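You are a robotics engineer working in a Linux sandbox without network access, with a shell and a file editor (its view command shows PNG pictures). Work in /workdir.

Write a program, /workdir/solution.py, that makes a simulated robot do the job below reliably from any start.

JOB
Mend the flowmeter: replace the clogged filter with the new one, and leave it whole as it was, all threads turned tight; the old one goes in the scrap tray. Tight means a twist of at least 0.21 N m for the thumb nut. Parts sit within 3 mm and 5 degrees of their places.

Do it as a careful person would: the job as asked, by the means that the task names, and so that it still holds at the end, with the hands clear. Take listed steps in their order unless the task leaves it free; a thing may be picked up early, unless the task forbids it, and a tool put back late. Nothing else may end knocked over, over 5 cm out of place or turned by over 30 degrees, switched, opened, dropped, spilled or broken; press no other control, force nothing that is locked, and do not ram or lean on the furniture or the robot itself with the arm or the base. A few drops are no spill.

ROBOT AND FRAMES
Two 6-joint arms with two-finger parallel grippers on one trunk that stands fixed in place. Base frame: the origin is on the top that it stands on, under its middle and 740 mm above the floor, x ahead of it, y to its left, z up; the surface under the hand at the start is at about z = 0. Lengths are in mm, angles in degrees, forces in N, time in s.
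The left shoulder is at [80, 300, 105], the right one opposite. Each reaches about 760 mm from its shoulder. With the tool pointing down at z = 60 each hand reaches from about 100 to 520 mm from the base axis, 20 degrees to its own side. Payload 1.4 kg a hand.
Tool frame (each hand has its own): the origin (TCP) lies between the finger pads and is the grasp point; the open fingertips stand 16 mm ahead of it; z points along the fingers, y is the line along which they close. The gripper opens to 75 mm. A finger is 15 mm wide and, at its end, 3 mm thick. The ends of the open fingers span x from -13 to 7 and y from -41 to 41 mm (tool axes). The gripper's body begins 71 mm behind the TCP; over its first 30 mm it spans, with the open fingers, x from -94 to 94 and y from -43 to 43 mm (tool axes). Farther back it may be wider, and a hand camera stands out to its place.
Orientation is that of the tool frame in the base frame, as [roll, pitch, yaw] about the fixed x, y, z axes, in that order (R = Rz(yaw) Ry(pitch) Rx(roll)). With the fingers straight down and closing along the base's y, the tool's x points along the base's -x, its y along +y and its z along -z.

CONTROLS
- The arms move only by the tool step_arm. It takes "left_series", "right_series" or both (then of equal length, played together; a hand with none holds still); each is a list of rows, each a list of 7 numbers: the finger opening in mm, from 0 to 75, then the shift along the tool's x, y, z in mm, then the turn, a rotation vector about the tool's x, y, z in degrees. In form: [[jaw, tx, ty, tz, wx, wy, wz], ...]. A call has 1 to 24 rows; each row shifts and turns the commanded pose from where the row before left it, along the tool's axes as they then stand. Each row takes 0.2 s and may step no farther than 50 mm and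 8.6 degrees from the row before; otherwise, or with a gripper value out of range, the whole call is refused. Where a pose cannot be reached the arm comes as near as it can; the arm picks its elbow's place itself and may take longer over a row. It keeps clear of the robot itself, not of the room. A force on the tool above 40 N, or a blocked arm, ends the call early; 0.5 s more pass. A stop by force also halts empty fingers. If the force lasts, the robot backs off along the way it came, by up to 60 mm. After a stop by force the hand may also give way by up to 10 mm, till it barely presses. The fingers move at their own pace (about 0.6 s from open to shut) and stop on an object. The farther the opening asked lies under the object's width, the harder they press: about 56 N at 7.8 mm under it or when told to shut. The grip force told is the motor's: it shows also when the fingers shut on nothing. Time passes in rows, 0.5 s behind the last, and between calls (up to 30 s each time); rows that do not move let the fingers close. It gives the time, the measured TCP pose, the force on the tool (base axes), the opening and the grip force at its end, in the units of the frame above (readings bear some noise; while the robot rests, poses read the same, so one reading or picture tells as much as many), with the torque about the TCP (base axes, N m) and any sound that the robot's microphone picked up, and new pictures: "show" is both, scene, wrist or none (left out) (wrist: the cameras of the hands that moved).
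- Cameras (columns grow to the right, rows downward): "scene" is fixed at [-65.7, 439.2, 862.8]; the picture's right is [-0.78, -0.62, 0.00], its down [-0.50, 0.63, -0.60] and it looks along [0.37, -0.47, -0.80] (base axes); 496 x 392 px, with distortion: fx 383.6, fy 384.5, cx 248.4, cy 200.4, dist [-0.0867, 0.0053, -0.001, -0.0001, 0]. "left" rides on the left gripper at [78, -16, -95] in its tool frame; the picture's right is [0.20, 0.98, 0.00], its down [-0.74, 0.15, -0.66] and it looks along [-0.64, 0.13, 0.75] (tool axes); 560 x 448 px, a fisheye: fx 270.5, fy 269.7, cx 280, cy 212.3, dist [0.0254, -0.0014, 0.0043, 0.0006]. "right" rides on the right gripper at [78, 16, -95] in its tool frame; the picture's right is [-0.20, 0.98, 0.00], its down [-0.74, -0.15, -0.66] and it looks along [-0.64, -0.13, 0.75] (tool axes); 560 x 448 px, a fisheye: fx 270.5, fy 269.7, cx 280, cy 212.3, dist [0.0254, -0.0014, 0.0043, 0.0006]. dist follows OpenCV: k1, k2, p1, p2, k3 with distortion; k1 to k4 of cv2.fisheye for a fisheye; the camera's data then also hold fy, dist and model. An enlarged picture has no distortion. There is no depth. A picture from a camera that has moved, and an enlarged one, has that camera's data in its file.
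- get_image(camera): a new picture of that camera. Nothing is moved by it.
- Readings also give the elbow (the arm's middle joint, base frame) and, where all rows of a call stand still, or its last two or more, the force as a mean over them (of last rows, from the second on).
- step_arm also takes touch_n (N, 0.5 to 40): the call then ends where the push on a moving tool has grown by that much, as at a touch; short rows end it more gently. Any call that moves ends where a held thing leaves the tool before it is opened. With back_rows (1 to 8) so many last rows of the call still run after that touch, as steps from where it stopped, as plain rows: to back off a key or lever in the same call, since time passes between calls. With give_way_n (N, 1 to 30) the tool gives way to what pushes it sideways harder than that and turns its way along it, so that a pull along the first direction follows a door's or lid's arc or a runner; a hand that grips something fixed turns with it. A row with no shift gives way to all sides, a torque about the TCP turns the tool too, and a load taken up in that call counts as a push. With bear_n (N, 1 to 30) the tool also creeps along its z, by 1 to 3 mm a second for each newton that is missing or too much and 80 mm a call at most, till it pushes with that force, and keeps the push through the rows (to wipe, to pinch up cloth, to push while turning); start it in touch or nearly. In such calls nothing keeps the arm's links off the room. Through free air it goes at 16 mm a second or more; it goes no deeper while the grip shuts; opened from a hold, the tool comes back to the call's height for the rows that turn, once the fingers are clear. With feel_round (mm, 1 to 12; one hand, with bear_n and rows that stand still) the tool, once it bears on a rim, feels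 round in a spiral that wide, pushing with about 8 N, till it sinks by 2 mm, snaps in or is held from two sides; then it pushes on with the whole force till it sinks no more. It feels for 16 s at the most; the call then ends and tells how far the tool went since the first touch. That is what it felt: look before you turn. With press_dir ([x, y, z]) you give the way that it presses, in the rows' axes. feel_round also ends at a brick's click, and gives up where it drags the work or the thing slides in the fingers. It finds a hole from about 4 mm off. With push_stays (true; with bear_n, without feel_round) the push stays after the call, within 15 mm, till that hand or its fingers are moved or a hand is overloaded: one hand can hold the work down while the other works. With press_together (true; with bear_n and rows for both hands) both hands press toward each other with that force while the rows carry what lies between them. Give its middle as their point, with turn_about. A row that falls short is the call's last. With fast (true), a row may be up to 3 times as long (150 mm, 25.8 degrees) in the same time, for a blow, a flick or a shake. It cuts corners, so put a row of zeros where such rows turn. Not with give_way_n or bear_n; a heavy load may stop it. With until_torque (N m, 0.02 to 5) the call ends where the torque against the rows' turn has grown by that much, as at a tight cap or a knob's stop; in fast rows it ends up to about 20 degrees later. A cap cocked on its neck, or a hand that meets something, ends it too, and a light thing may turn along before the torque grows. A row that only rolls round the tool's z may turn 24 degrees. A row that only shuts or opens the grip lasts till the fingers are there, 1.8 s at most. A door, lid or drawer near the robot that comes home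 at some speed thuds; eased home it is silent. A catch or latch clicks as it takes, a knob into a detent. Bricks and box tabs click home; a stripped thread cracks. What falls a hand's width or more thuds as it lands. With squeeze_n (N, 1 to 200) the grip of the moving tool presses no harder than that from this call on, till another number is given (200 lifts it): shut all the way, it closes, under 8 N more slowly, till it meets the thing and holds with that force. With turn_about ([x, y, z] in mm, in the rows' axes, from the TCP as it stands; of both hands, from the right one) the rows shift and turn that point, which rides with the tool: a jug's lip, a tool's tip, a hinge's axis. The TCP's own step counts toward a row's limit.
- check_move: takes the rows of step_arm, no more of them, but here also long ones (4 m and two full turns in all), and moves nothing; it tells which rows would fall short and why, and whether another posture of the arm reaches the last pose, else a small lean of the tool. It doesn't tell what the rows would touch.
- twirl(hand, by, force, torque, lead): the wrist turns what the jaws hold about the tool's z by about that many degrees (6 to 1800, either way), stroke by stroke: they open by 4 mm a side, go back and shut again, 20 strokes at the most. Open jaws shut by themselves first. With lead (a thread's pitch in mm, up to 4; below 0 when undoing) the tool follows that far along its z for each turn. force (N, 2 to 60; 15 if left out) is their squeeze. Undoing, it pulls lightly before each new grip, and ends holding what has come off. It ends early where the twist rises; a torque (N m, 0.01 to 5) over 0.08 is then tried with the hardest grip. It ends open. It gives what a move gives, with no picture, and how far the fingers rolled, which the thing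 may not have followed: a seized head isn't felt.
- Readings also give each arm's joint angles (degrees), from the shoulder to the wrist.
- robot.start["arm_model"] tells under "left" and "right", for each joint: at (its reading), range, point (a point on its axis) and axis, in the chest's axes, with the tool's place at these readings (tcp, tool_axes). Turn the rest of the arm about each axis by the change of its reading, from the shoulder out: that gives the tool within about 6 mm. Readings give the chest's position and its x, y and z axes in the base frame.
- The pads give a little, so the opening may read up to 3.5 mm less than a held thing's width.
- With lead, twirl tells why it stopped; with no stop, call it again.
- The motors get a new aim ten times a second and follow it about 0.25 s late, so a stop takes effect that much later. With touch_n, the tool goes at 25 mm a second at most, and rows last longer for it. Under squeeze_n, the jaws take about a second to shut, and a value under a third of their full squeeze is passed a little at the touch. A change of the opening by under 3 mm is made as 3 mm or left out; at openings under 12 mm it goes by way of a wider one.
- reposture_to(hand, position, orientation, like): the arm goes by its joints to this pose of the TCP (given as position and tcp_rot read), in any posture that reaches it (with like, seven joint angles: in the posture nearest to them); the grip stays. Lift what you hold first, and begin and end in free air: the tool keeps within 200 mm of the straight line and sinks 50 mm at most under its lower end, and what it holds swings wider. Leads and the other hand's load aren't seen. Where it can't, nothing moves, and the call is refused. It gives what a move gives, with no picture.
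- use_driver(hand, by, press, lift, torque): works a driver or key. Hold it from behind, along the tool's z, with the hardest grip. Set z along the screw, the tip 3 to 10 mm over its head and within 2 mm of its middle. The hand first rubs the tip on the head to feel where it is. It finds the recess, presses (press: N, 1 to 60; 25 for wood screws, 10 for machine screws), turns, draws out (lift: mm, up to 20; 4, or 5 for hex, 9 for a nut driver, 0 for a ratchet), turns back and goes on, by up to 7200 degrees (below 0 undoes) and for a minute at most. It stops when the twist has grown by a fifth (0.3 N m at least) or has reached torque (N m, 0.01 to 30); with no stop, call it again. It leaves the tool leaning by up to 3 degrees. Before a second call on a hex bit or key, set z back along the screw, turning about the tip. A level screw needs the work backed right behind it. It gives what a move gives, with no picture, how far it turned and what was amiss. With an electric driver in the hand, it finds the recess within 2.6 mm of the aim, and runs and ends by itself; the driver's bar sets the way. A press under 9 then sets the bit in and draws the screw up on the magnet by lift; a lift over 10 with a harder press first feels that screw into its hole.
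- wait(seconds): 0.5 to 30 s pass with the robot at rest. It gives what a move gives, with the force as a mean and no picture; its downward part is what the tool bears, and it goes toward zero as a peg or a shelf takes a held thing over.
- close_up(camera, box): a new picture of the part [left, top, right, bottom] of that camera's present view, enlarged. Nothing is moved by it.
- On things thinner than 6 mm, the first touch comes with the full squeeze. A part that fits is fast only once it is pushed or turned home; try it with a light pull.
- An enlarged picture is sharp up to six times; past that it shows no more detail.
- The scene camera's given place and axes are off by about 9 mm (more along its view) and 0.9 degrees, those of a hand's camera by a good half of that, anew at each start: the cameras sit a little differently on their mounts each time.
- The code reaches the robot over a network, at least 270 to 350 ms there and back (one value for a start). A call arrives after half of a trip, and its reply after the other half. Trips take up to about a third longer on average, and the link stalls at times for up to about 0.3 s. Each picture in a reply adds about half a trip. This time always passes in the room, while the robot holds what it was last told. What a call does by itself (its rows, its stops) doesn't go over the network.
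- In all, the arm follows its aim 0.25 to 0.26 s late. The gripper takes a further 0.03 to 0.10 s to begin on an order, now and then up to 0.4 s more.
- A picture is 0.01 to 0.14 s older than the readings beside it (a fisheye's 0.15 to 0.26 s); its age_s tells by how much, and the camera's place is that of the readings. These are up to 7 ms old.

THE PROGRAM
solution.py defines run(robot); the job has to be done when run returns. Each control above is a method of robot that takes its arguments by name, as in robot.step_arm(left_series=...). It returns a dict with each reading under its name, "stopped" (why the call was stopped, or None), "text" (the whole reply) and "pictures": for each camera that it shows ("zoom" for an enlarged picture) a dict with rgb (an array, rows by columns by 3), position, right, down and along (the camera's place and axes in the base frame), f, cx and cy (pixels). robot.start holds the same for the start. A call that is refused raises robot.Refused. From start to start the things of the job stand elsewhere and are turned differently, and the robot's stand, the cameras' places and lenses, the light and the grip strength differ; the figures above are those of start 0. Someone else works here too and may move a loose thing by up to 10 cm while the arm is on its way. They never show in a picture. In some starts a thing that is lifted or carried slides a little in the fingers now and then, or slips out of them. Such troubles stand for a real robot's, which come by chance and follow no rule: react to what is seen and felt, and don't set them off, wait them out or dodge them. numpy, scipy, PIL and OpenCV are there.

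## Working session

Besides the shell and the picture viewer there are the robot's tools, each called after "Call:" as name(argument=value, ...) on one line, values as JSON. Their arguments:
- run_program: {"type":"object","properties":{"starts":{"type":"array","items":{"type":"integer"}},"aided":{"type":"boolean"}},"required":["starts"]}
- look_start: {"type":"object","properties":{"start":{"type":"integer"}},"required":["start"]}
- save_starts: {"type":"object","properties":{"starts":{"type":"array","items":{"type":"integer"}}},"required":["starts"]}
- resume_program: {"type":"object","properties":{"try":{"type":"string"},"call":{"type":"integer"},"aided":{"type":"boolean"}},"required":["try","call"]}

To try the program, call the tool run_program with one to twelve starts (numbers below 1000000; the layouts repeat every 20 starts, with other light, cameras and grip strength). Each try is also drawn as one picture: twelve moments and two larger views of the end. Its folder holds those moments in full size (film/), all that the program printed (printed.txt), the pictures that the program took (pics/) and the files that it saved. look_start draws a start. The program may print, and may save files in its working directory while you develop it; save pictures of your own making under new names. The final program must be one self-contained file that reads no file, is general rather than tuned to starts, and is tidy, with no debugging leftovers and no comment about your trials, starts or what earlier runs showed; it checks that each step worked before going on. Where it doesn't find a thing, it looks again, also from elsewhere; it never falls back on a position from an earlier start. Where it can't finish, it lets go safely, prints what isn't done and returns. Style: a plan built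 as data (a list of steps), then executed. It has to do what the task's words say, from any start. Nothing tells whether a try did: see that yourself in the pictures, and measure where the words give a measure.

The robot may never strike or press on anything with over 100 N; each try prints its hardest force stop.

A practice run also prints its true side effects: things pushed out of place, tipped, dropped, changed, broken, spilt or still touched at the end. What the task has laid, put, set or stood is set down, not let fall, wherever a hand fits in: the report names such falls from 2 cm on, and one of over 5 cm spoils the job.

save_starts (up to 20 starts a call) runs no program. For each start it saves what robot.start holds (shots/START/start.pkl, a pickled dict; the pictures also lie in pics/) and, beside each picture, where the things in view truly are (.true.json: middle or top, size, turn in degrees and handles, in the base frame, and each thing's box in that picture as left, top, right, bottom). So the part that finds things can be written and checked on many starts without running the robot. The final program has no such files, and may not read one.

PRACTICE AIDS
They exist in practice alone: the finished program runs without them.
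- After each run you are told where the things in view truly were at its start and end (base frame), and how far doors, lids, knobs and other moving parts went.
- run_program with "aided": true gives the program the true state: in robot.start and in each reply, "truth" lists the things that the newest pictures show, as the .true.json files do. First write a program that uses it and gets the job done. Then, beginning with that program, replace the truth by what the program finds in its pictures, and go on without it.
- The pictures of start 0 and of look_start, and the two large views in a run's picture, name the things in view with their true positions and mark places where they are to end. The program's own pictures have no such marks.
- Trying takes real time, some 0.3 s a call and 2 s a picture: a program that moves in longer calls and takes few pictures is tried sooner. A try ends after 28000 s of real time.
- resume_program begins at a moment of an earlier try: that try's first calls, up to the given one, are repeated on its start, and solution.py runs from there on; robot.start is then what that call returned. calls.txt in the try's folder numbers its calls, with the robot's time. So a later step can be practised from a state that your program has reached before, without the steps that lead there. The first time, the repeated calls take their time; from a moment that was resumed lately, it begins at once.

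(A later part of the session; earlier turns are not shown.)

```bash
cd /workdir; ls; wc -l src/*; cat src/4_hand.py
```

```text
dev
pics
runs
shots
solution.py
src
src_025
src_032
src_old
start0
view
  163 src/1_geometry.py
  356 src/2_vision.py
  130 src/3_models.py
  250 src/4_hand.py
  326 src/5_place.py
  358 src/6_job.py
   52 src/7_plan.py
 1635 total
# ---------------------------------------------------------------- one arm

EASINGS = sorted(((angle, yaw) for angle in range(-40, 62, 2) for yaw in (0, -4, 4, -10, 10, -20, 20, -40, 40)),
                 key=lambda easing: abs(easing[0]) + 2 * abs(easing[1]))
SLIPPED = "left the tool"  # how the robot words a stop for a slip


class Hand(Camera):
    """Moves one arm in the world frame and keeps learning how far its readings are off.

    The errors are the zero of each joint (6), a twist of the tool (6), a twist of the foot (6)
    and the sag of three links. A Kalman filter updates them from each look at the meter.
    """

    def __init__(self, robot, side):
        super().__init__(robot, side)
        self.side, self.reply = side, robot.start
        self.anchor = frame(FOOT[side])
        self.errors = np.zeros(21)
        self.errors[[6, 8]] = -1.5
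        self.doubt = np.diag(np.r_[np.radians([1, 1, 1.2, 3, 3, 2]), 1.2, 1, 1.5, np.radians([0.3, 0.3, 0.6]),
                                   18, 18, 8, np.radians([0.8, 0.8, 2.5, 0.3, 0.3, 0.3])] ** 2)
        self.mount = self.mount @ self.reading  # the tool in the camera's frame
        self.command = self.angles
        self.lag = np.zeros(6)  # of the joints behind their command
        self.jaw = 75
        self.held, self.hold, self.origin = None, None, None  # a part, its pose in the tool, and where it was taken
        self.calibrated, self.settled = False, True
        self.snags = []  # poses in which it was stopped

    def sense(self, name):
        return self.reply[f"{self.side}_{name}"]

    @property
    def reading(self):
        return frame(self.sense("position"), Rotation.from_euler("xyz", self.sense("tcp_rot"), True).as_matrix())

    @property
    def angles(self):
        return backward(frame(-FOOT[self.side]) @ self.reading)

    @property
    def pose(self):
        return self.model(self.angles)

    @property
    def aim(self):
        """The pose that the tool would come to if nothing held it back."""
        return self.model(self.command - self.lag)

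    @property
    def foot(self):
        return self.anchor @ twist(self.errors[12:18])

    @staticmethod
    def offsets(angles, errors):
        sag = errors[18:] * np.sin(np.radians(np.cumsum(angles[1:4])))
        return np.degrees(errors[:6] + np.r_[0, sag, 0, 0])

    def model(self, angles, errors=None):
        errors = self.errors if errors is None else errors
        return self.anchor @ twist(errors[12:18]) @ forward(angles + self.offsets(angles, errors)) @ twist(errors[6:12])

    def solve(self, pose):
        """The joint readings at which the tool truly has a pose."""
        angles = backward(inverse(self.foot) @ pose @ inverse(twist(self.errors[6:12])))
        return None if angles is None else angles - self.offsets(angles - np.degrees(self.errors[:6]), self.errors)

    def margin(self, pose):
        """How far a pose is from the joints' limits and from bringing the camera onto the arm."""
        angles = self.solve(pose)
        if angles is None:
            return -99
        camera = rz(-angles[0]) @ apply(forward(angles), HAND_CAMERA)
        upper_arm = ry(-angles[1]) @ (camera - [SHOULDER, 0, 0])
        gaps = np.array([length(camera - [0, 0, min(camera[2], -30)]) - 110,
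                         length(upper_arm - [0, 0, np.clip(upper_arm[2], 0, UPPER_ARM)]) - 68])
        true = angles + self.offsets(angles, self.errors)
        return min(*(np.minimum(angles, true + 2) - JOINT_LOW), *(JOINT_HIGH - np.maximum(angles, true - 2)), *(gaps / 3))

    def heading_to(self, point):
        return bearing(np.asarray(point)[:2] - self.foot[:2, 3])

    def eased(self, pose):
        """The pose, leaned and turned about the fingertips no more than the arm needs to reach it."""
        tips = apply(pose, FINGERTIPS)
        axis = np.r_[polar(1, self.heading_to(tips) - 90), 0]
        for angle, yaw in EASINGS:
            leaned = frame(tips, turn(axis * np.radians(angle)) @ rz(yaw)) @ frame(-tips) @ pose
            if self.margin(leaned) > 2:
                return leaned
        raise Failed(f"a pose is out of the {self.side} arm's reach")

    def way(self, start, end):
        """Poses from one to another: the wrist turns evenly, the fingertips go straight but keep off the foot."""
        foot, ends = self.foot, [self.solve(pose) for pose in (start, end)]
        tips = [apply(inverse(foot) @ pose, FINGERTIPS) for pose in (start, end)]
        first, last = (np.array([length(tip[:2]), bearing(tip), tip[2]]) for tip in tips)
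        half, poses = np.radians(last[1] - first[1]) / 2, []
        for s in np.linspace(0, 1, int(abs(ends[1] - ends[0]).max() / 2.5) + 2):
            radius, heading, height = first + s * (last - first)
            radius = max(radius * np.cos(half) / max(np.cos((2 * s - 1) * half), 1e-3), min(radius, 240))
            even = inverse(foot) @ self.model(ends[0] + s * (ends[1] - ends[0]))
            tip = apply(even, FINGERTIPS)
            pose = frame([*polar(radius, heading), height], rz(heading - bearing(tip))) @ frame(-tip) @ even
            poses.append(self.eased(foot @ pose))
        return poses

    # -- motion

    def series(self, steps):
        """The robot's rows for (jaw, joint readings) steps."""
        way = [forward(joints) for joints in (self.command, *(angles + self.lag for _, angles in steps))]
        moves = [untwist(inverse(a) @ b) for a, b in zip(way, way[1:])]
        rows = [np.r_[jaw, move[:3], np.degrees(move[3:])].round(4).tolist() for (jaw, _), move in zip(steps, moves)]
        return {f"{self.side}_series": rows}

    def allows(self, poses):
        """Asks the robot whether its own body leaves room along some poses. The way to the first is not judged."""
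        way = [self.solve(poses[int(k)]) for k in np.linspace(0, len(poses) - 1, 10)]
        if any(angles is None for angles in way):
            return False
        steps = [(self.jaw, angles) for angles in (*np.linspace(self.command - self.lag, way[0], 16)[1:-1], *way)]
        last_short = re.search(r"fall short: row (\d+, )*(\d+)", self.robot.check_move(**self.series(steps))["text"])
        return not last_short or int(last_short[2]) <= len(steps) - len(way)

    def shuns(self, poses):
        """Whether it has been stopped before in a pose like one of these."""
        offsets = (untwist(inverse(snag) @ pose) for snag in self.snags for pose in poses)
        return any(length(offset[:3]) < 80 and np.degrees(length(offset[3:])) < 20 for offset in offsets)

    def play(self, steps, learn=0.0, **options):
        """Runs (jaw, joint readings) steps. Returns why they were stopped, if they were."""
        for first in range(0, len(steps), 24):
            self.reply = self.robot.step_arm(**self.series(steps[first:first + 24]), **options)
            self.jaw, angles = steps[first:first + 24][-1]
            self.command, self.settled = angles + self.lag, False
            if self.reply["stopped"] or "out of reach" in self.reply["text"]:
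                self.command, self.lag = self.angles, np.zeros(6)
                return self.reply["stopped"] or "out of reach"
        self.lag = np.clip(self.lag + learn * (self.command - self.angles - self.lag), -4, 4)
        return None

    def rows(self, poses, jaw, step=30, swing=7.5, start=None):
        """Steps through some poses, none longer than `step` mm and `swing` degrees."""
        steps, last = [], self.command - self.lag if start is None else start
        for pose in poses:
            angles = self.solve(pose)
            if angles is None:
                raise Failed(f"a pose is out of the {self.side} arm's reach")
            way = [forward(between) for between in np.linspace(last, angles, 7)]
            pieces = np.array([untwist(inverse(a) @ b) for a, b in zip(way, way[1:])])
            count = int(6 * max(length(pieces[:, :3]).max() / step, np.degrees(length(pieces[:, 3:]).max()) / swing)) + 1
            steps += [(jaw, between) for between in np.linspace(last, angles, count + 1)[1:]]
            last = angles
        return steps

    def run(self, steps, learn=0.0, **options):
        stopped = self.play(steps, learn, **options)
        if self.held and (SLIPPED in str(stopped) or self.sense("finger_gap") < self.held.width - 6):
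            raise Lost(f"the {self.held.name} slipped from the fingers")
        if stopped:
            self.snags.append(self.pose)
            raise Failed(f"the {self.side} arm was stopped: {stopped}")

    def move(self, poses, step=30, learn=0.5):
        self.run(self.rows(poses, self.jaw, step), learn)

    def slide(self, pose, step=10, learn=0.0):
        self.move(line(self.aim, pose, step), step + 1, learn)

    def rise(self, height):
        self.move([self.eased(pose) for pose in line(self.aim, raised(self.aim, height), 15)], learn=0.7)

    def strays(self, pose, sideways, upward):
        offset = self.pose[:3, 3] - pose[:3, 3]
        return length(offset[:2]) > sideways or abs(offset[2]) > upward

    def home_in(self, pose, *tolerances):
        for _ in range(3):
            if self.strays(pose, *tolerances):
                self.slide(pose, learn=0.6)

    def ease_down(self, pose):
        """Comes down onto a pose in short steps, learning on the way how friction holds the joints back."""
        self.home_in(self.eased(raised(pose, self.aim[2, 3] - pose[2, 3])), 3.5, 7)
        for height in (7, 3.5, 0):
            self.slide(raised(pose, height), learn=0.7)
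        self.home_in(pose, 0.8, 1.5)
        if self.strays(pose, 3, 5):
            raise Failed(f"the {self.side} hand is held back")

    def grip(self, jaw, squeeze=200):
        self.run([(jaw, self.command - self.lag)], squeeze_n=squeeze)

    def synchronise(self):
        """Gives the arm an absolute command, so that later rows start from a known one."""
        command = self.command - self.lag
        pose = frame(FOOT[self.side]) @ forward(command)
        self.reply = self.robot.reposture_to(
            hand=self.side, position=pose[:3, 3].tolist(), like=self.sense("joint angles"),
            orientation=Rotation.from_matrix(pose[:3, :3]).as_euler("xyz", True).tolist())
        self.command, self.lag, self.settled = command, np.clip(command - self.angles, -4, 4), False

    # -- its camera

    @property
    def view(self):
        return self.mount @ inverse(self.pose)

    def picture(self, around=None, radius=0):
        if not self.settled:
            self.reply, self.settled = self.robot.wait(seconds=0.6), True
        return super().picture(around, radius)

    def riders(self, *but):
        load = [(self.held.solids, self.mount @ self.hold)] if self.held and self.held not in but else []
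        return [(hand_solids(self.sense("finger_gap")), self.mount)] + load

    def calibrate_mount(self):
        """Finds the camera's true place on the gripper from the outline of the open fingers."""
        picture = self.close_up([130, 110, 430, 370])
        fingers = hand_solids(self.sense("finger_gap"))
        rough = fit(picture, fingers, self.mount, [], spread(6, 3), 45)
        found = Fit(frame(rough.pose[:3, 3], self.mount[:3, :3]))
        for search in (12, 4):
            found = fit(picture, fingers, found.pose, [], spread(6, 0.3), search)
        if found.share > 0.6:
            self.mount = found.pose
        return found.share > 0.6

    def slopes(self, errors):
        """How the world, as the camera sees it, twists with each error."""
        angles = self.angles
        back = inverse(self.model(angles, errors))
        return np.stack([untwist(self.model(angles, errors + d) @ back) / -1e-5 for d in np.eye(21) * 1e-5], 1)

    def correct(self, found):
        """Takes in a fit of the meter."""
        trust = np.linalg.inv(np.linalg.inv(found.information / 4 + spread(100, 30)) + np.linalg.inv(spread(0.15, 0.05)))
        self.doubt[6:12, 6:12] += np.linalg.inv(spread(0.2, 0.04))
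        known, errors = np.linalg.inv(self.doubt), self.errors.copy()
        for _ in range(3):
            slopes = self.slopes(errors)
            off = untwist(self.model(self.angles, errors) @ inverse(self.mount) @ found.pose)
            self.doubt = np.linalg.inv(slopes.T @ trust @ slopes + known)
            errors += self.doubt @ (slopes.T @ trust @ off - known @ (errors - self.errors))
        self.errors = errors
```

```bash
cd /workdir; cat src/5_place.py
```

```text
# ---------------------------------------------------------------- the workplace

SWINGS = np.arange(-120, 121, 5)  # headings of the tool, from the line between the arm's foot and the work
TILTS = range(-35, 51, 5)
TIPPING_TILTS, TIPPING_SWING = (45, -36), 80  # as near to a quarter turn as the table lets the gripper come
HEADROOM = 15  # kept to all things on the way
CRUISE = 90  # kept to the table on long ways, since loose things may have been moved


class Workplace:
    """Knows where things are, looks for them, and moves the hands among them."""

    def __init__(self, robot):
        self.scene = Camera(robot, "scene")
        self.hands = [Hand(robot, side) for side in FOOT]
        self.hand = self.hands[0]  # the one at work
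        self.posts = Part("robot", POSTS, frame())
        self.body = Part("flowmeter", BODY, frame(), fixed=True)
        self.nuts = [Part(f"thumb nut {k + 1}", NUT, frame([*stud, LUG_TOP]), fixed=True,
                          seat=(*stud, THREAD_TOP), entry=STUD_TOP - THREAD_TOP, waist=6.5, face=(6.5, 11.5, UPRIGHT))
                     for k, stud in enumerate(STUDS)]
        self.nozzle = Part("inlet nozzle", NOZZLE, frame([0, 0, DISC_TOP]), fixed=True, period=120,
                           seat=(0, 0, DISC_TOP), entry=52, keep_yaw=True, waist=45, squeeze=45)
        self.straightener = Part("flow straightener", STRAIGHTENER, frame([0, 0, 74]),
                                 seat=(0, 0, 74), entry=4, keep_yaw=True, waist=12, face=(3, 13, INVERTED))
        self.old_filter = Part("clogged filter", OLD_FILTER, frame([0, 0, 50]), seat=(0, 0, 50), entry=6, waist=10.5)
        self.new_filter = Part("new filter", NEW_FILTER, seat=(0, 0, 50), entry=6, waist=10.5, face=(16, 22, INVERTED))
        self.tray = Part("scrap tray", TRAY, period=180)
        self.parts = [self.posts, self.body, *self.nuts, self.nozzle, self.straightener,
                      self.old_filter, self.new_filter, self.tray]

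    def standing(self, *but):
        return [part for part in self.parts if part.pose is not None and part not in (*but, self.hand.held)]

    def solids(self, *but):
        return [solid for part in self.standing(*but) for solid in part.placed()]

    def bodies(self, camera, *but):
        """What a camera has before it, as (solids, pose in the camera) pairs."""
        return camera.riders(*but) + [(self.solids(*but), camera.view)]

    # -- moving about

    def room(self, hand, tips, tilt, gap, solids, lifts=(0,)):
        """For each swing, the room to spare (in mm and degrees) with the fingertips at a point and above it."""
        headings = hand.heading_to(tips) + SWINGS
        room = np.array([min(hand.margin(raised(reach_pose(tips, heading, tilt), lift)) for lift in lifts)
                         for heading in headings], float)
        room = np.minimum(room, length(tips[:2] - hand.foot[:2, 3]) - 165 + 0.2 * tips[2] - 2 * min(tilt + 10, 0))
        points = apply(reach_pose([0, 0, 0], 0, tilt), hand_points(gap))
        near = [solid for solid in solids if solid.distance(np.asarray(tips)) < 170]
        if (room > 0).any():
            turned = np.array([points @ rz(heading).T for heading in headings[room > 0]])
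            room[room > 0] = np.minimum(room[room > 0], clearance(turned + tips, near))
        return room

    def travel(self, goal):
        """Goes to a pose, no higher than it takes to clear everything on the way."""
        hand, solids = self.hand, self.solids()
        points = hand_points(hand.jaw)
        if hand.held:
            points = np.vstack([points, apply(hand.hold, hand.held.points)])
        ends = [hand.aim, goal]
        heights = [apply(pose, points)[:, 2].min() for pose in ends]
        far = length(goal[:2, 3] - hand.aim[:2, 3]) > 70
        for height in np.arange(max(min(heights), CRUISE * far), 260, 8):
            way = hand.way(*(hand.eased(raised(pose, max(height - z, 0))) for pose, z in zip(ends, heights)))
            if all(clearance(apply(pose, points), solids) >= HEADROOM for pose in way) and self.allowed(way):
                break
        if height > heights[0]:
            hand.rise(height - heights[0])
        hand.move(way[::-4][::-1] + [hand.eased(pose) for pose in line(way[-1], goal, 25)[:-1]] + [goal])

    def hover(self, inward):
        """Holds the hand high near its foot, facing so many degrees toward the other arm."""
        hand = self.hand
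        heading = bearing(hand.foot[:, 0]) + inward * (-1 if hand.side == "left" else 1)
        self.travel(hand.eased(reach_pose(hand.foot[:3, 3] + [*polar(230, heading), 70], heading, 0)))

    def rest(self):
        self.hover(-60)

    def move_robot(self, motion, hands):
        """Corrects where the robot is thought to stand."""
        self.posts.pose = motion @ self.posts.pose
        for hand in hands:
            hand.anchor = motion @ hand.anchor

    def nearer_hand(self):
        return min(self.hands, key=lambda hand: length(hand.foot[:2, 3]) - 40 * (hand.side == "left"))

    def usable_hands(self):
        return [self.hand] + [hand for hand in self.hands if hand is not self.hand and not self.hand.held]

    def switch(self, hand):
        if hand is not self.hand:
            self.rest()
            self.hand = hand

    def use(self, hand):
        """Makes this the working hand, and calibrates it the first time."""
        self.switch(hand)
        if hand.calibrated:
            return
        hand.grip(75)
        for inward in (-60, -30, 0):
            self.hover(inward)
            if hand.calibrate_mount():
                break
        else:
            raise Failed(f"the {hand.side} camera does not see its fingers")
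        seen = 0
        for swing, back, height in ((0, 70, 175), (60, 60, 165), (-60, 60, 165), (0, 30, 150)):
            heading = hand.heading_to([0, 0]) + swing
            self.travel(hand.eased(reach_pose([*polar(-back, heading), height], heading, 0)))
            if self.look_at_meter():
                seen += 1
            elif not seen and (meter := self.spot_meter(hand)) is not None:
                hand.anchor = frame([*-(inverse(hand.view) @ meter)[:2, 3], 0]) @ hand.anchor
        if seen < 3:
            raise Failed(f"the {hand.side} camera does not see the meter")
        hand.calibrated = True

    def allowed(self, poses, slack=0):
        """Whether the robot leaves the working hand room along some poses, even if it strays by `slack` mm."""
        toward = min((post.at - pose[:2, 3] for post in self.posts.placed() for pose in poses), key=length)
        return length(toward) > 260 or self.hand.allows([frame([*slack * unit(toward), -slack / 3]) @ pose for pose in poses])

    def approachable(self, pose):
        """Whether the working hand may come down to a pose from above."""
        try:
            return self.allowed([self.hand.eased(raised(pose, height)) for height in np.linspace(54, 0, 10)], 9)
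        except Failed:
            return False

    def best(self, options, enough):
        """Chooses a hand, and the choice of most worth among its (worth, poses, choice) options.

        The other hand is asked only if the working one offers less than `enough`.
        """
        @cache
        def ranked(hand, calibrated):
            return sorted(options(hand), key=lambda option: (hand.shuns(option[1]), -option[0]))

        def offer(hand):
            return max((option[0] for option in ranked(hand, hand.calibrated)), default=-np.inf)

        hands = self.usable_hands()
        for hand in hands if offer(self.hand) >= enough else sorted(hands, key=offer, reverse=True):
            if offer(hand) > -np.inf:
                self.use(hand)
                for _, poses, choice in ranked(hand, True)[:150]:
                    if all(map(self.approachable, poses)):
                        return choice
        raise OutOfReach("neither hand can get there")

    # -- measuring

    def look_at_meter(self):
        """Corrects the hand's idea of where it is. Tells whether the meter was seen well."""
        hand, picture = self.hand, self.hand.picture()
        fixed = [part for part in self.parts if part.fixed]
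        solids, others = [solid for part in fixed for solid in part.placed()], self.bodies(hand, *fixed)
        slopes = hand.slopes(hand.errors)
        for slack in (1, 4):
            doubt = slopes @ hand.doubt @ slopes.T + np.linalg.inv(spread(slack, 0.3 * slack))
            search = 2.5 * np.sqrt(np.trace(doubt[:3, :3]) / 3) * picture.focal[0] / length(hand.view[:3, 3])
            found = fit(picture, solids, hand.view, others, np.linalg.inv(2 * doubt), np.clip(search, 6, 50))
            if search > 12:
                found = fit(picture, solids, found.pose, others, np.linalg.inv(2 * doubt), 8)
            if found.share > 0.62:
                hand.correct(found)
                return True
        return False

    def sight(self, part, camera, guess, doubt=3, yaws=(0,), share=0.58):
        """Measures a part at rest that may be within about `doubt` mm of a guess, and turned by one of some yaws."""
        middle = apply(guess, [0, 0, part.height / 2])
        picture = camera.picture(middle, part.radius + part.height / 2 + 3 * doubt)
        search = min(2.5 * doubt * picture.focal[0] / length(apply(camera.view, middle)), 60)
        others, known = self.bodies(camera, part), spread([doubt, doubt, 3], [1, 1, 10 if part.dropped else doubt])

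        def fitted(posture, yaws):
            solids, starts = tumbled(part.shape, posture), (camera.view @ guess @ frame(axes=rz(yaw)) for yaw in yaws)
            return max((fit(picture, solids, start, others, known, search) for start in starts), key=lambda found: found.merit)

        fits = {UPRIGHT: (0,), INVERTED: (0,), LYING: range(0, 360, 30)} if part.dropped else {part.posture: yaws}
        fits = {posture: fitted(posture, yaws) for posture, yaws in fits.items()}
        posture = max(fits, key=lambda posture: fits[posture].share * fits[posture].merit)
        found, twins = fits[posture], (other for other in self.standing(part) if other.shape is part.shape)
        pose = level(inverse(camera.view) @ found.pose)
        if found.share < share or found.count <= 30 or any(twin.is_at(pose[:3, 3], part.radius) for twin in twins):
            return False
        if part.dropped and posture != LYING:
            posture = part.way_up(picture, found.pose @ frame([0, 0, tumbled(part.shape, posture)[0].top]))
        part.pose = pose
        part.assume(posture)
        return True

    def check_hold(self):
        """Measures how the held part sits in the fingers."""
        hand, part = self.hand, self.hand.held
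        picture = hand.picture(apply(hand.pose @ hand.hold, [0, 0, part.height / 2]), part.radius + part.height / 2 + 10)
        axes = np.kron(np.eye(2), hand.hold[:3, :3])
        known, found = axes.T @ spread([3, 0.7, 3], [1, 4, 1]) @ axes, Fit(None)
        for slid in (0, 6, 12, -6):
            if found.share < 0.7:
                guess = hand.mount @ hand.hold @ frame([0, 0, -slid])
                found = max(found, fit(picture, part.solids, guess, self.bodies(hand, part), known, 30),
                            key=lambda found: found.merit)
        if found.share > 0.5:
            hand.hold = inverse(hand.mount) @ found.pose
        return found.share > 0.5

    def visible(self, part, hand, pose):
        """How many points of a part's outline a hand's camera would see from a pose."""
        view = hand.mount @ inverse(pose)
        return len(Outline(hand.lens, part.solids, view @ part.pose, [(self.solids(part), view)]).points)

    def inspect(self, part):
        """Looks at a part from close by, and from other sides if it is not where it should be."""
        tried, above = [], max(30, 0.8 * part.radius)

        def views(hand):
            tips, solids = part.pose[:3, 3] + [0, 0, part.height + above], self.solids()
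            for tilt in range(-35, 56, 15):
                for swing in SWINGS[::4][self.room(hand, tips, tilt, hand.jaw, solids)[::4] > 3]:
                    pose = reach_pose(tips, hand.heading_to(tips) + swing, tilt)
                    if all(abs(swing - other) > 45 for other in tried):
                        effort = abs(hand.solve(pose) - hand.angles).max() / 200 + abs(tilt - 15) / 100
                        yield np.log(self.visible(part, hand, pose) + 1) - effort, [pose], (pose, swing)

        for _ in range(3):
            try:
                pose, swing = self.best(views, 1)
            except OutOfReach:
                above += 40
                continue
            self.travel(pose)
            if length(pose[:2, 3]) < 120:
                self.look_at_meter()
            if self.sight(part, self.hand, part.pose):
                part.dropped = False
                return True
            tried = [] if self.spot(part, self.hand) else tried + [swing]
        return False

    # -- searching

    def viewpoints(self):
        """The cameras to search with, each brought to a new place in turn."""
        self.rest()
        yield self.scene
        for hand in self.usable_hands():
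            for inward in (45, 0, -45):
                self.switch(hand)
                self.hover(inward)
                yield hand
                yield self.scene

    def spot(self, part, camera):
        """Searches a camera's whole view for a part."""
        yaw = 0 if part.pose is None else bearing(part.pose[:, 0])
        yaws = np.arange(-part.period / 2, part.period / 2 + 1, 15)
        ground = [other for other in (self.body, self.nozzle, self.tray) if other in self.standing(part)]
        allowed = np.all([length(GRID - other.pose[:2, 3]) > other.width / 2 for other in self.standing(part)
                          if other.seat and other not in ground], 0)
        odds = allowed if part.pose is None else allowed / (1 + (length(GRID - part.pose[:2, 3]) / 350) ** 4)
        ground = [solid for other in ground for solid in other.placed()]
        picture = camera.picture()
        for posture in (UPRIGHT, INVERTED) if part.dropped else (part.posture,):
            for guess in likely_poses(picture, camera.view, tumbled(part.shape, posture), yaw + yaws, ground, odds):
                if self.sight(part, camera, frame(guess[:3, 3], rz(yaw)), 10, yaws, 0.58 if part.period else 0.7):
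                    part.pose[2, 3] = guess[2, 3]
                    return True
        return False

    def locate(self, part):
        """Measures a part from close by, after a search if it is not where it was."""
        if not self.inspect(part) and not any(self.spot(part, camera) and self.inspect(part) for camera in self.viewpoints()):
            part.dropped = not part.period
            raise Failed(f"the {part.name} is not to be seen")

    def spot_meter(self, camera):
        """Searches a camera's whole view for the meter. Returns its pose in the camera's frame, if it is there."""
        solids = [solid for part in self.parts if part.fixed for solid in part.placed()]
        for guess in likely_poses(camera.picture(), camera.view, solids, range(0, 90, 15)):
            picture, known = camera.picture(apply(guess, [0, 0, 50]), 170), spread([15, 15, 8], [1, 1, 8])
            search = min(20 * picture.focal[0] / length(apply(camera.view, guess[:3, 3])), 40)
            found = max((fit(picture, solids, camera.view @ guess @ frame(axes=rz(quarter)), camera.riders(), known, search)
                         for quarter in range(0, 360, 90)), key=lambda found: found.merit)
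            if found.share > 0.62:
                return found.pose
        return None

    def bare_place(self, part, cost, need, lane=0):
        """The place of least cost that is seen to be bare for `need` mm round it, and as much along a lane through it."""
        def along(distances):
            cells = [(GRID + share * lane - GRID[0, 0]) / CELL for share in (-1, -0.5, 0, 0.5, 1)]
            return np.min([map_coordinates(distances, cell.transpose(2, 0, 1), order=0) for cell in cells], 0)

        cost = np.where(along(np.min([solid.distance(TABLE) for solid in self.solids(part)], 0)) > need, cost, np.inf)
        bare = length(GRID - part.pose[:2, 3]) < part.radius + part.height
        for looks, camera in enumerate(self.viewpoints()):
            bare |= camera.picture().hues(apply(camera.view, TABLE)) == GREEN
            free = along(distance_transform_edt(binary_closing(bare, np.ones((3, 3)))) * CELL) > need - 10
            if cost.min(where=free, initial=np.inf) < cost.min() + 40 * (looks + 1):
                return np.unravel_index(np.where(free, cost, np.inf).argmin(), cost.shape)
        raise Failed(f"there is no free place for the {part.name}")

    def free_spot(self, part):
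        """A place for a part, within easy reach and on the robot's side of the meter if it can be."""
        back = inverse(self.nearer_hand().foot)
        away = apply(back, TABLE)[..., :2]
        cost = length(GRID) + abs(length(away) - 320) / 2 + 3 * np.maximum(away[..., 0] - back[0, 3], 0)
        cost[(abs(length(away) - 345) > 125) | (away[..., 0] < 80)] = np.inf
        return frame(TABLE[self.bare_place(part, cost, max(part.radius + 25, 80))])

    def tipping_site(self, part):
        """A place near a part where a hand has room to swing along the x axis."""
        left, right = (GRID - hand.foot[:2, 3] for hand in self.hands)
        away = np.where((length(left) < length(right))[..., None], left, right)
        across, cost = unit(away) @ rz(-TIPPING_SWING)[:2, :2], length(GRID - part.pose[:2, 3]) + length(GRID) / 2
        cost[(abs(length(away) - 292) > 72) | (away @ self.posts.pose[:2, 0] < 40)] = np.inf
        cell = self.bare_place(part, cost, 58, 90 * across)
        return frame(TABLE[cell], rz(bearing(across[cell])))
```

```bash
cd /workdir; cat src/6_job.py src/7_plan.py
```

```text
# ---------------------------------------------------------------- the job

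NUDGES = [(0, 0, 0), (0, 0, 0), (0.8, 0.8, 1.5), (-0.8, -0.8, -1.5)]  # x, y, yaw
TIGHT = 0.32  # N m beyond the arm's own friction, with a reserve over the 0.21 N m asked for
BACKLASH = 8  # of each stroke, lost in the soft joints


class Job(Workplace):
    # -- carrying

    def let_go(self, part):
        hand = self.hand
        hand.held = None
        hand.grip(part.gap)
        hand.rise(part.height - part.grip_height + HEADROOM + 4)
        if abs(hand.lag).max() > 1.2:
            hand.synchronise()

    def take(self, part, goal, entry, keep_yaw):
        """Lifts a part in a grip that also suits its goal. Returns the goal, turned to suit the grip."""
        lying, yaw = part.posture == LYING, bearing(part.pose[:, 0])
        lift = 10 + max(part.seat[2] + part.entry - part.pose[2, 3], 0) * part.over_seat
        ends = [(apply(pose, [0, 0, part.grip_height]), up) for pose, up in ((part.pose, lift), (goal, entry + 10))]

        def misfit(before, after):
            return wrapped(bearing(goal[:, 0]) - yaw - after + before, 180 if lying else 360) * keep_yaw

        def grips(hand):
            solids = self.solids(part)
            before, after = (hand.heading_to(tips) + SWINGS for tips, _ in ends)
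            for tilt in TILTS:
                taking, giving = (self.room(hand, tips, tilt, part.gap, solids, (0, up)) for tips, up in ends)
                least = np.minimum(taking[:, None], giving)
                worth = np.minimum(least, 8) - (abs(SWINGS)[:, None] + abs(SWINGS)) / 90 - abs(tilt - 15) / 15
                worth[(least < 1.5) | (abs(misfit(before[:, None], after)) > 2.6)] = -np.inf
                worth[lying & (abs(wrapped(before - yaw, 180)) > 8)] = -np.inf
                for i, j in enumerate(worth.argmax(1)):
                    if worth[i, j] > -np.inf and (i % 3 == 0 or worth[i, j] == worth.max()):
                        poses = [reach_pose(tips, heading, tilt) for (tips, _), heading in zip(ends, (before[i], after[j]))]
                        yield worth[i, j], poses, (tilt, before[i], after[j])

        tilt, before, after = self.best(grips, 2)
        self.lift(part, before, tilt, lift)
        return frame(goal[:3, 3], rz(bearing(goal[:, 0]) if keep_yaw and not lying else yaw + after - before))

    def fetch(self, part, goal, entry, keep_yaw):
        """Takes a part for a goal. If no hand reaches both ends, it is handed over by way of the table."""
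        try:
            return self.take(part, goal, entry, keep_yaw)
        except OutOfReach:
            self.set_aside(part, self.free_spot(part))
            return self.take(part, goal, entry, keep_yaw)

    def lift(self, part, heading, tilt, rise):
        hand = self.hand
        hand.grip(part.gap)
        self.travel(hand.eased(reach_pose(apply(part.pose, [0, 0, part.height + HEADROOM + 2]), heading, tilt)))
        if length(part.pose[:2, 3]) < 120:
            self.look_at_meter()
        if not self.sight(part, hand, part.pose) and self.visible(part, hand, hand.pose) > 40:
            raise Failed(f"the {part.name} is no longer where it was")
        pose = reach_pose(apply(part.pose, [0, 0, part.grip_height]), heading, tilt)
        hand.ease_down(pose)
        hand.grip(0, part.squeeze)
        if abs(hand.sense("finger_gap") - part.width + 1.5) > 3.5:
            raise Failed(f"the fingers did not close on the {part.name}")
        hold, height = inverse(hand.pose) @ part.pose, hand.pose[2, 3]
        hold[1, 3] = 0
        hand.slide(raised(pose, 11), 4)
        if part.over_seat and hand.pose[2, 3] < height + 2.5:
            hand.slide(pose)
            raise Failed(f"the {part.name} does not come off")
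        part.fixed, hand.held, hand.hold, hand.origin = False, part, hold, part.pose
        for step in np.linspace(11, rise + 3, int(rise / 15) + 2)[1:]:
            hand.slide(raised(pose, step), 5, learn=0.7)

    def press_down(self, pose, height, near):
        """Goes on down with a light push until the tool stops. Returns its height over a pose."""
        hand, push = self.hand, 7
        while height > -6:
            hand.slide(raised(pose, height - (push if height > near else 5)), 3)
            last, height = height, hand.pose[2, 3] - pose[2, 3]
            if last - height < 2:
                if height < near or push > 7:
                    break
                push = 11
        return height

    def put(self, goal, entry):
        """Sets the held part down at its goal; where it meets a rim, it is lifted and tried again."""
        hand, part = self.hand, self.hand.held
        self.check_hold()
        self.travel(hand.eased(raised(goal @ inverse(hand.hold), entry + HEADROOM + 2)))
        lag, near = hand.lag, min(0.6 * entry, 4) if entry else 3.5 + length(goal[:2, 3]) / 100
        for x, y, yaw in NUDGES:
            if length(goal[:2, 3]) < 120:
                self.look_at_meter()
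            self.check_hold()
            pose = goal @ frame([x, y, 0], rz(yaw)) @ inverse(hand.hold)
            hand.ease_down(raised(pose, entry + 4))
            height = self.press_down(pose, entry + 4, near)
            if height < near:
                hand.slide(raised(pose, height - 1))
                part.pose = level(hand.pose @ hand.hold)
                return self.let_go(part)
            hand.lag = lag
            hand.slide(raised(pose, entry + HEADROOM + 8), 5)
        raise Failed(f"the {part.name} does not go down to its place")

    def lies_at(self, part, goal, within):
        """Looks whether a part is at a place; if it is not, finds out where it is."""
        if length(goal[:2, 3]) < 120 and length(self.hand.pose[:2, 3]) < 150:
            self.look_at_meter()
        if not (self.sight(part, self.hand, part.pose) and part.is_at(goal[:3, 3], within)):
            self.locate(part)
        return part.is_at(goal[:3, 3], within)

    def check_place(self, part, goal, within):
        if not self.lies_at(part, goal, within):
            raise Failed(f"the {part.name} is not in its place")

    def set_aside(self, part, goal):
        self.put(self.take(part, goal, 0, False), 0)
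        self.check_place(part, goal, 8)

    def tip_over(self, part, site):
        """Gives a tumbled part a quarter turn toward upright, swinging the tool along the site's x axis."""
        heading, foot_first = bearing(site[:, 0]), part.posture == INVERTED or part.pose[:, 0] @ site[:, 0] > 0
        tilts = TIPPING_TILTS[::1 if foot_first else -1]
        poses = [reach_pose(apply(site, [0, 0, part.grip_height]), heading, tilt) for tilt in tilts]
        self.best(lambda hand: [(1, poses, None)] if min(map(hand.margin, poses)) > 0 else [], 1)
        part.pose = frame(part.pose[:3, 3], rz(heading if foot_first else heading + 180))
        self.lift(part, heading, tilts[0], 20)
        hand, middle = self.hand, frame([0, 0, part.height / 2], ry(-90))
        part.assume(part.posture - 90)
        hand.hold = hand.hold @ middle @ frame([0, 0, -part.height / 2])
        self.check_hold()
        hand.origin = frame(site[:3, 3] + [0, 0, 2], (poses[1] @ hand.hold)[:3, :3])
        self.put(hand.origin, 0)
        part.dropped = part.posture == UPRIGHT

    def stand_up(self, part):
        """Sets a part on its foot again if it has tumbled."""
        site = None
        for _ in range(6):
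            if part.posture == UPRIGHT:
                return
            site = self.tipping_site(part) if site is None else site
            askew = part.posture == LYING and abs(part.pose[:, 1] @ site[:, 0]) > 0.25
            if askew or length(part.pose[:2, 3] - site[:2, 3]) > 15:
                self.put(self.fetch(part, site, 0, part.posture == LYING), 0)
            else:
                self.tip_over(part, site)
            self.locate(part)
        raise Failed(f"the {part.name} does not stand up")

    def park(self, nut):
        if nut.over_seat or not self.lies_at(nut, nut.bay, 8) or nut.posture != UPRIGHT:
            self.stand_up(nut)
            self.set_aside(nut, nut.bay)

    def clear_meter(self):
        """Makes sure that the nuts that wait on the meter are out of the way."""
        for nut in self.nuts:
            if length(nut.pose[:2, 3]) < 120:
                self.park(nut)

    def take_off(self, part):
        goal = self.free_spot(part)
        self.locate(part)
        if length(part.pose[:2, 3]) < 150:
            self.clear_meter()
            self.set_aside(part, goal)

    def install(self, part):
        """Lets a part down into its seat."""
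        goal = frame(part.seat)
        self.locate(part)
        self.stand_up(part)
        if not part.is_at(part.seat):
            self.put(self.fetch(part, goal, part.entry, part.keep_yaw), part.entry)
            self.check_place(part, goal, 2.5)

    def stack(self, part, below=None):
        """Fits a part into the meter, once the one below it is seen in its place."""
        if not part.is_at(part.seat):
            if below:
                self.install(below)
            self.clear_meter()
        self.install(part)
        if part is self.nozzle:
            part.pose, part.fixed = frame(part.seat), True

    def scrap(self, part):
        self.locate(self.tray)
        self.locate(part)
        if not self.in_tray(part):
            self.clear_meter()
            goal = self.fetch(part, raised(self.tray.pose, TRAY_FLOOR), 40, False)
            self.locate(self.tray)
            self.put(frame([*self.tray.pose[:2, 3], TRAY_FLOOR], goal[:3, :3]), 0)
            self.locate(self.tray)
            self.locate(part)
        if not self.in_tray(part):
            raise Failed(f"the {part.name} is not in the tray")

    def in_tray(self, part):
        return (abs(apply(inverse(self.tray.pose), part.pose[:3, 3])) < [52, 37, 12]).all()

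    # -- threads

    def take_stance(self, nut, direction):
        """Puts the open fingers round a nut where they have the longest stroke. Returns that stroke."""
        nut.fixed, nut.pose[:2, 3] = False, nut.seat[:2]
        tips = apply(nut.pose, [0, 0, nut.grip_height])
        low = np.r_[tips[:2], LUG_TOP + nut.grip_height]

        def strokes(hand):
            for tilt in TILTS:
                free = self.room(hand, low, tilt, nut.width + 8, self.solids(nut), (0, 20)) > 3
                bounds = np.flatnonzero(np.diff(np.r_[0, free, 0])).reshape(-1, 2) - [0, 1]
                for first, last in hand.heading_to(tips) + SWINGS[bounds]:
                    spare = max(last - first - 160, 0) / 2
                    if last - first >= 25:
                        worth = last - first - 2 * spare - abs(tilt - 20) / 10 + 5 * min(tilt, 0)
                        headings = np.linspace(first + spare, last - spare, 5)[::direction]
                        yield worth, [reach_pose(low, heading, tilt) for heading in headings], (tilt, *headings[[0, -1]])

        tilt, start, end = self.best(strokes, 60)
        hand, pose = self.hand, reach_pose(tips, start, tilt)
        hand.grip(nut.width + 10)
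        self.travel(hand.eased(raised(pose, 32)))
        self.look_at_meter()
        hand.ease_down(pose)
        return tilt, start, end

    def arc(self, nut, tilt, start, end, step):
        """The poses of the hand as it swings round a nut."""
        tips = apply(nut.pose, [0, 0, nut.grip_height])
        return [reach_pose(tips, heading, tilt) for heading in np.linspace(start, end, int(abs(end - start) / step) + 2)[1:]]

    def swing_back(self, nut, stance):
        """Lets go of a nut in mid-stroke and returns to the stroke's start."""
        hand, (tilt, start, end) = self.hand, stance
        heading = (start + end) / 2 + wrapped(bearing(hand.pose[:, 1]) - 90 - (start + end) / 2)
        hand.slide(reach_pose(apply(nut.pose, [0, 0, nut.grip_height]), heading, tilt))
        hand.grip(nut.width + 8)
        hand.move(self.arc(nut, tilt, heading, start, 15))

    def spin(self, nut, stance, turns, squeeze):
        """Turns a nut along its thread, stroke by stroke. On the way down it ends where the fingers slip."""
        hand, (tilt, start, end) = self.hand, stance
        shut, opened, gain = nut.width - 10, nut.width + 8, (abs(end - start) - BACKLASH) / 360
        for _ in range(int(np.ceil(turns / gain))):
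            here = hand.command - hand.lag
            nut.pose[2, 3] = np.clip(nut.pose[2, 3] + PITCH * gain * np.sign(end - start), LUG_TOP, THREAD_TOP)
            forth = hand.rows(self.arc(nut, tilt, start, end, 22), shut, 60, 25)
            there = forth[-1][1]
            back = hand.rows(self.arc(nut, tilt, end, start, 22), opened, 60, 25, there)
            stopped = hand.play([(shut, here), *forth, (shut, there), (opened, there), *back], 0.2, fast=True, squeeze_n=squeeze)
            if stopped and SLIPPED not in stopped:
                raise Failed(f"the {hand.side} arm was stopped: {stopped}")
            if stopped:
                self.swing_back(nut, stance)
                if end < start:
                    return

    def tighten(self, nut, stance):
        """Makes one slow stroke with a hard grip. Tells whether the nut held against it."""
        hand, (tilt, start, end) = self.hand, stance
        heading, twists = start - 8, [0]
        hand.move(self.arc(nut, tilt, start, heading, 4), learn=0)
        friction = max(hand.sense("torque")[2], 0)
        hand.grip(0, 50)
        while not (tight := max(twists) > 1.6 * TIGHT or np.sum(np.array(twists) > TIGHT) > 2) and heading > end:
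            heading, last = heading - (7 if twists[-1] < 0.12 else 4), heading
            hand.move(self.arc(nut, tilt, last, heading, 8), learn=0)
            twists.append(hand.sense("torque")[2] - friction)
        self.swing_back(nut, stance)
        return tight

    def remove_nut(self, nut):
        nut.fixed, nut.bay = False, frame([*polar(68, bearing(nut.seat) + 60), DISC_TOP])
        if length(nut.bay[:2, 3] - self.nearer_hand().foot[:2, 3]) < 175:
            nut.bay = self.free_spot(nut)
        self.locate(nut)
        if nut.over_seat:
            self.spin(nut, self.take_stance(nut, 1), (THREAD_TOP - nut.pose[2, 3]) / PITCH + 0.8, 60)
            self.let_go(nut)
            self.locate(nut)
        self.park(nut)

    def screw_on(self, nut):
        self.locate(nut)
        if not nut.over_seat or nut.posture != UPRIGHT:
            self.install(nut)
        stance = self.take_stance(nut, -1)
        self.spin(nut, stance, (nut.pose[2, 3] - LUG_TOP) / PITCH + 0.6, 25)
        tight = any(self.tighten(nut, stance) for _ in range(3))
        self.let_go(nut)
        self.check_place(nut, frame([*nut.seat[:2], LUG_TOP]), 2)
        if not tight:
            raise Failed(f"the {nut.name} is not tight yet")
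        nut.pose, nut.fixed = frame([*nut.seat[:2], LUG_TOP]), True

    # -- beginning and end

    def raise_hands(self):
        for self.hand in self.hands:
            self.hand.rise(max(180 - self.hand.pose[2, 3], 0))
            self.hand.synchronise()
            self.rest()

    def find_meter(self):
        """Moves the world frame to the meter."""
        for camera in self.viewpoints():
            if (seen := self.spot_meter(camera)) is not None:
                meter = level(inverse(camera.view) @ seen)
                meter[2, 3] = 0
                self.scene.mount = seen if camera is self.scene else self.scene.mount @ meter
                return self.move_robot(inverse(meter), self.hands)
        raise Failed("the flowmeter is not to be seen")

    def find(self, part):
        if not any(self.spot(part, camera) for camera in self.viewpoints()):
            raise Failed(f"the {part.name} is not to be seen")

    def calibrate(self):
        hand = self.nearer_hand()
        self.use(hand)
        shift = hand.foot[:2, 3] - apply(self.posts.pose, FOOT[hand.side])[:2]
        self.move_robot(frame([*shift, 0]), self.usable_hands()[1:])

    def recover(self, trouble):
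        """Empties the hand and gets it clear after a step has failed."""
        hand, part = self.hand, self.hand.held
        if isinstance(trouble, Lost):
            part.pose, part.dropped, hand.held = level(hand.pose @ hand.hold), not part.period, None
            part.pose[2, 3] = from_above(self.solids(part), part.pose[None, :2, 3])[0][0]
            for nut in self.nuts:
                nut.dropped |= not nut.over_seat
        elif part:
            return self.put(hand.origin, part.entry * (length(hand.origin[:2, 3] - part.seat[:2]) < 6))
        elif hand.sense("grasp_force") > 5:
            hand.grip(min(hand.sense("finger_gap") + 12, 75))
        hand.rise(40)
        hand.synchronise()
        hand.grip(75)
        if part:
            self.locate(part)

    def drop_out(self):
        """Sets down what the hand still holds, straight below it."""
        hand = self.hand
        hand.play(hand.rows(line(hand.aim, raised(hand.aim, -(hand.pose @ hand.hold)[2, 3] - 5)), hand.jaw), touch_n=6)
        self.let_go(hand.held)


# ---------------------------------------------------------------- the plan

ATTEMPTS = 6


def plan(job):
    """The steps, each as (what it does, action, its arguments...)."""
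    return [("raise the hands", job.raise_hands),
            ("find the flowmeter", job.find_meter),
            ("calibrate the nearer arm", job.calibrate),
            *((f"find the {part.name}", job.find, part) for part in (job.new_filter, job.tray)),
            *((f"take off {nut.name}", job.remove_nut, nut) for nut in job.nuts),
            *((f"take off the {part.name}", job.take_off, part) for part in (job.nozzle, job.straightener)),
            ("put the clogged filter in the scrap tray", job.scrap, job.old_filter),
            ("fit the new filter", job.stack, job.new_filter),
            ("fit the flow straightener", job.stack, job.straightener, job.new_filter),
            ("fit the inlet nozzle", job.stack, job.nozzle, job.straightener),
            *((f"screw {nut.name} on tight", job.screw_on, nut) for nut in job.nuts),
            ("take the hand away", job.rest)]


def attempt(job, action, *arguments):
    """Runs an action. Returns what went wrong, if anything did."""
    try:
        action(*arguments)
    except (Failed, job.scene.robot.Refused) as trouble:
        print(f"Trouble: {trouble}")
        return trouble
    return None


def execute(job, steps):
    """Runs the steps in order, each until it has worked. Returns those that are not done."""
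    for index, (_, *step) in enumerate(steps):
        for _ in range(ATTEMPTS):
            trouble = attempt(job, *step)
            if trouble is None:
                break
            for _ in range(2):
                trouble = trouble and attempt(job, job.recover, trouble)
            if job.hand.held:
                attempt(job, job.drop_out)
        else:
            attempt(job, job.rest)
            return steps[index:]
    return []


def run(robot):
    job = Job(robot)
    undone = execute(job, plan(job))
    print("Not done: " + "; ".join(step[0] for step in undone) if undone else "The flowmeter is mended.")
```

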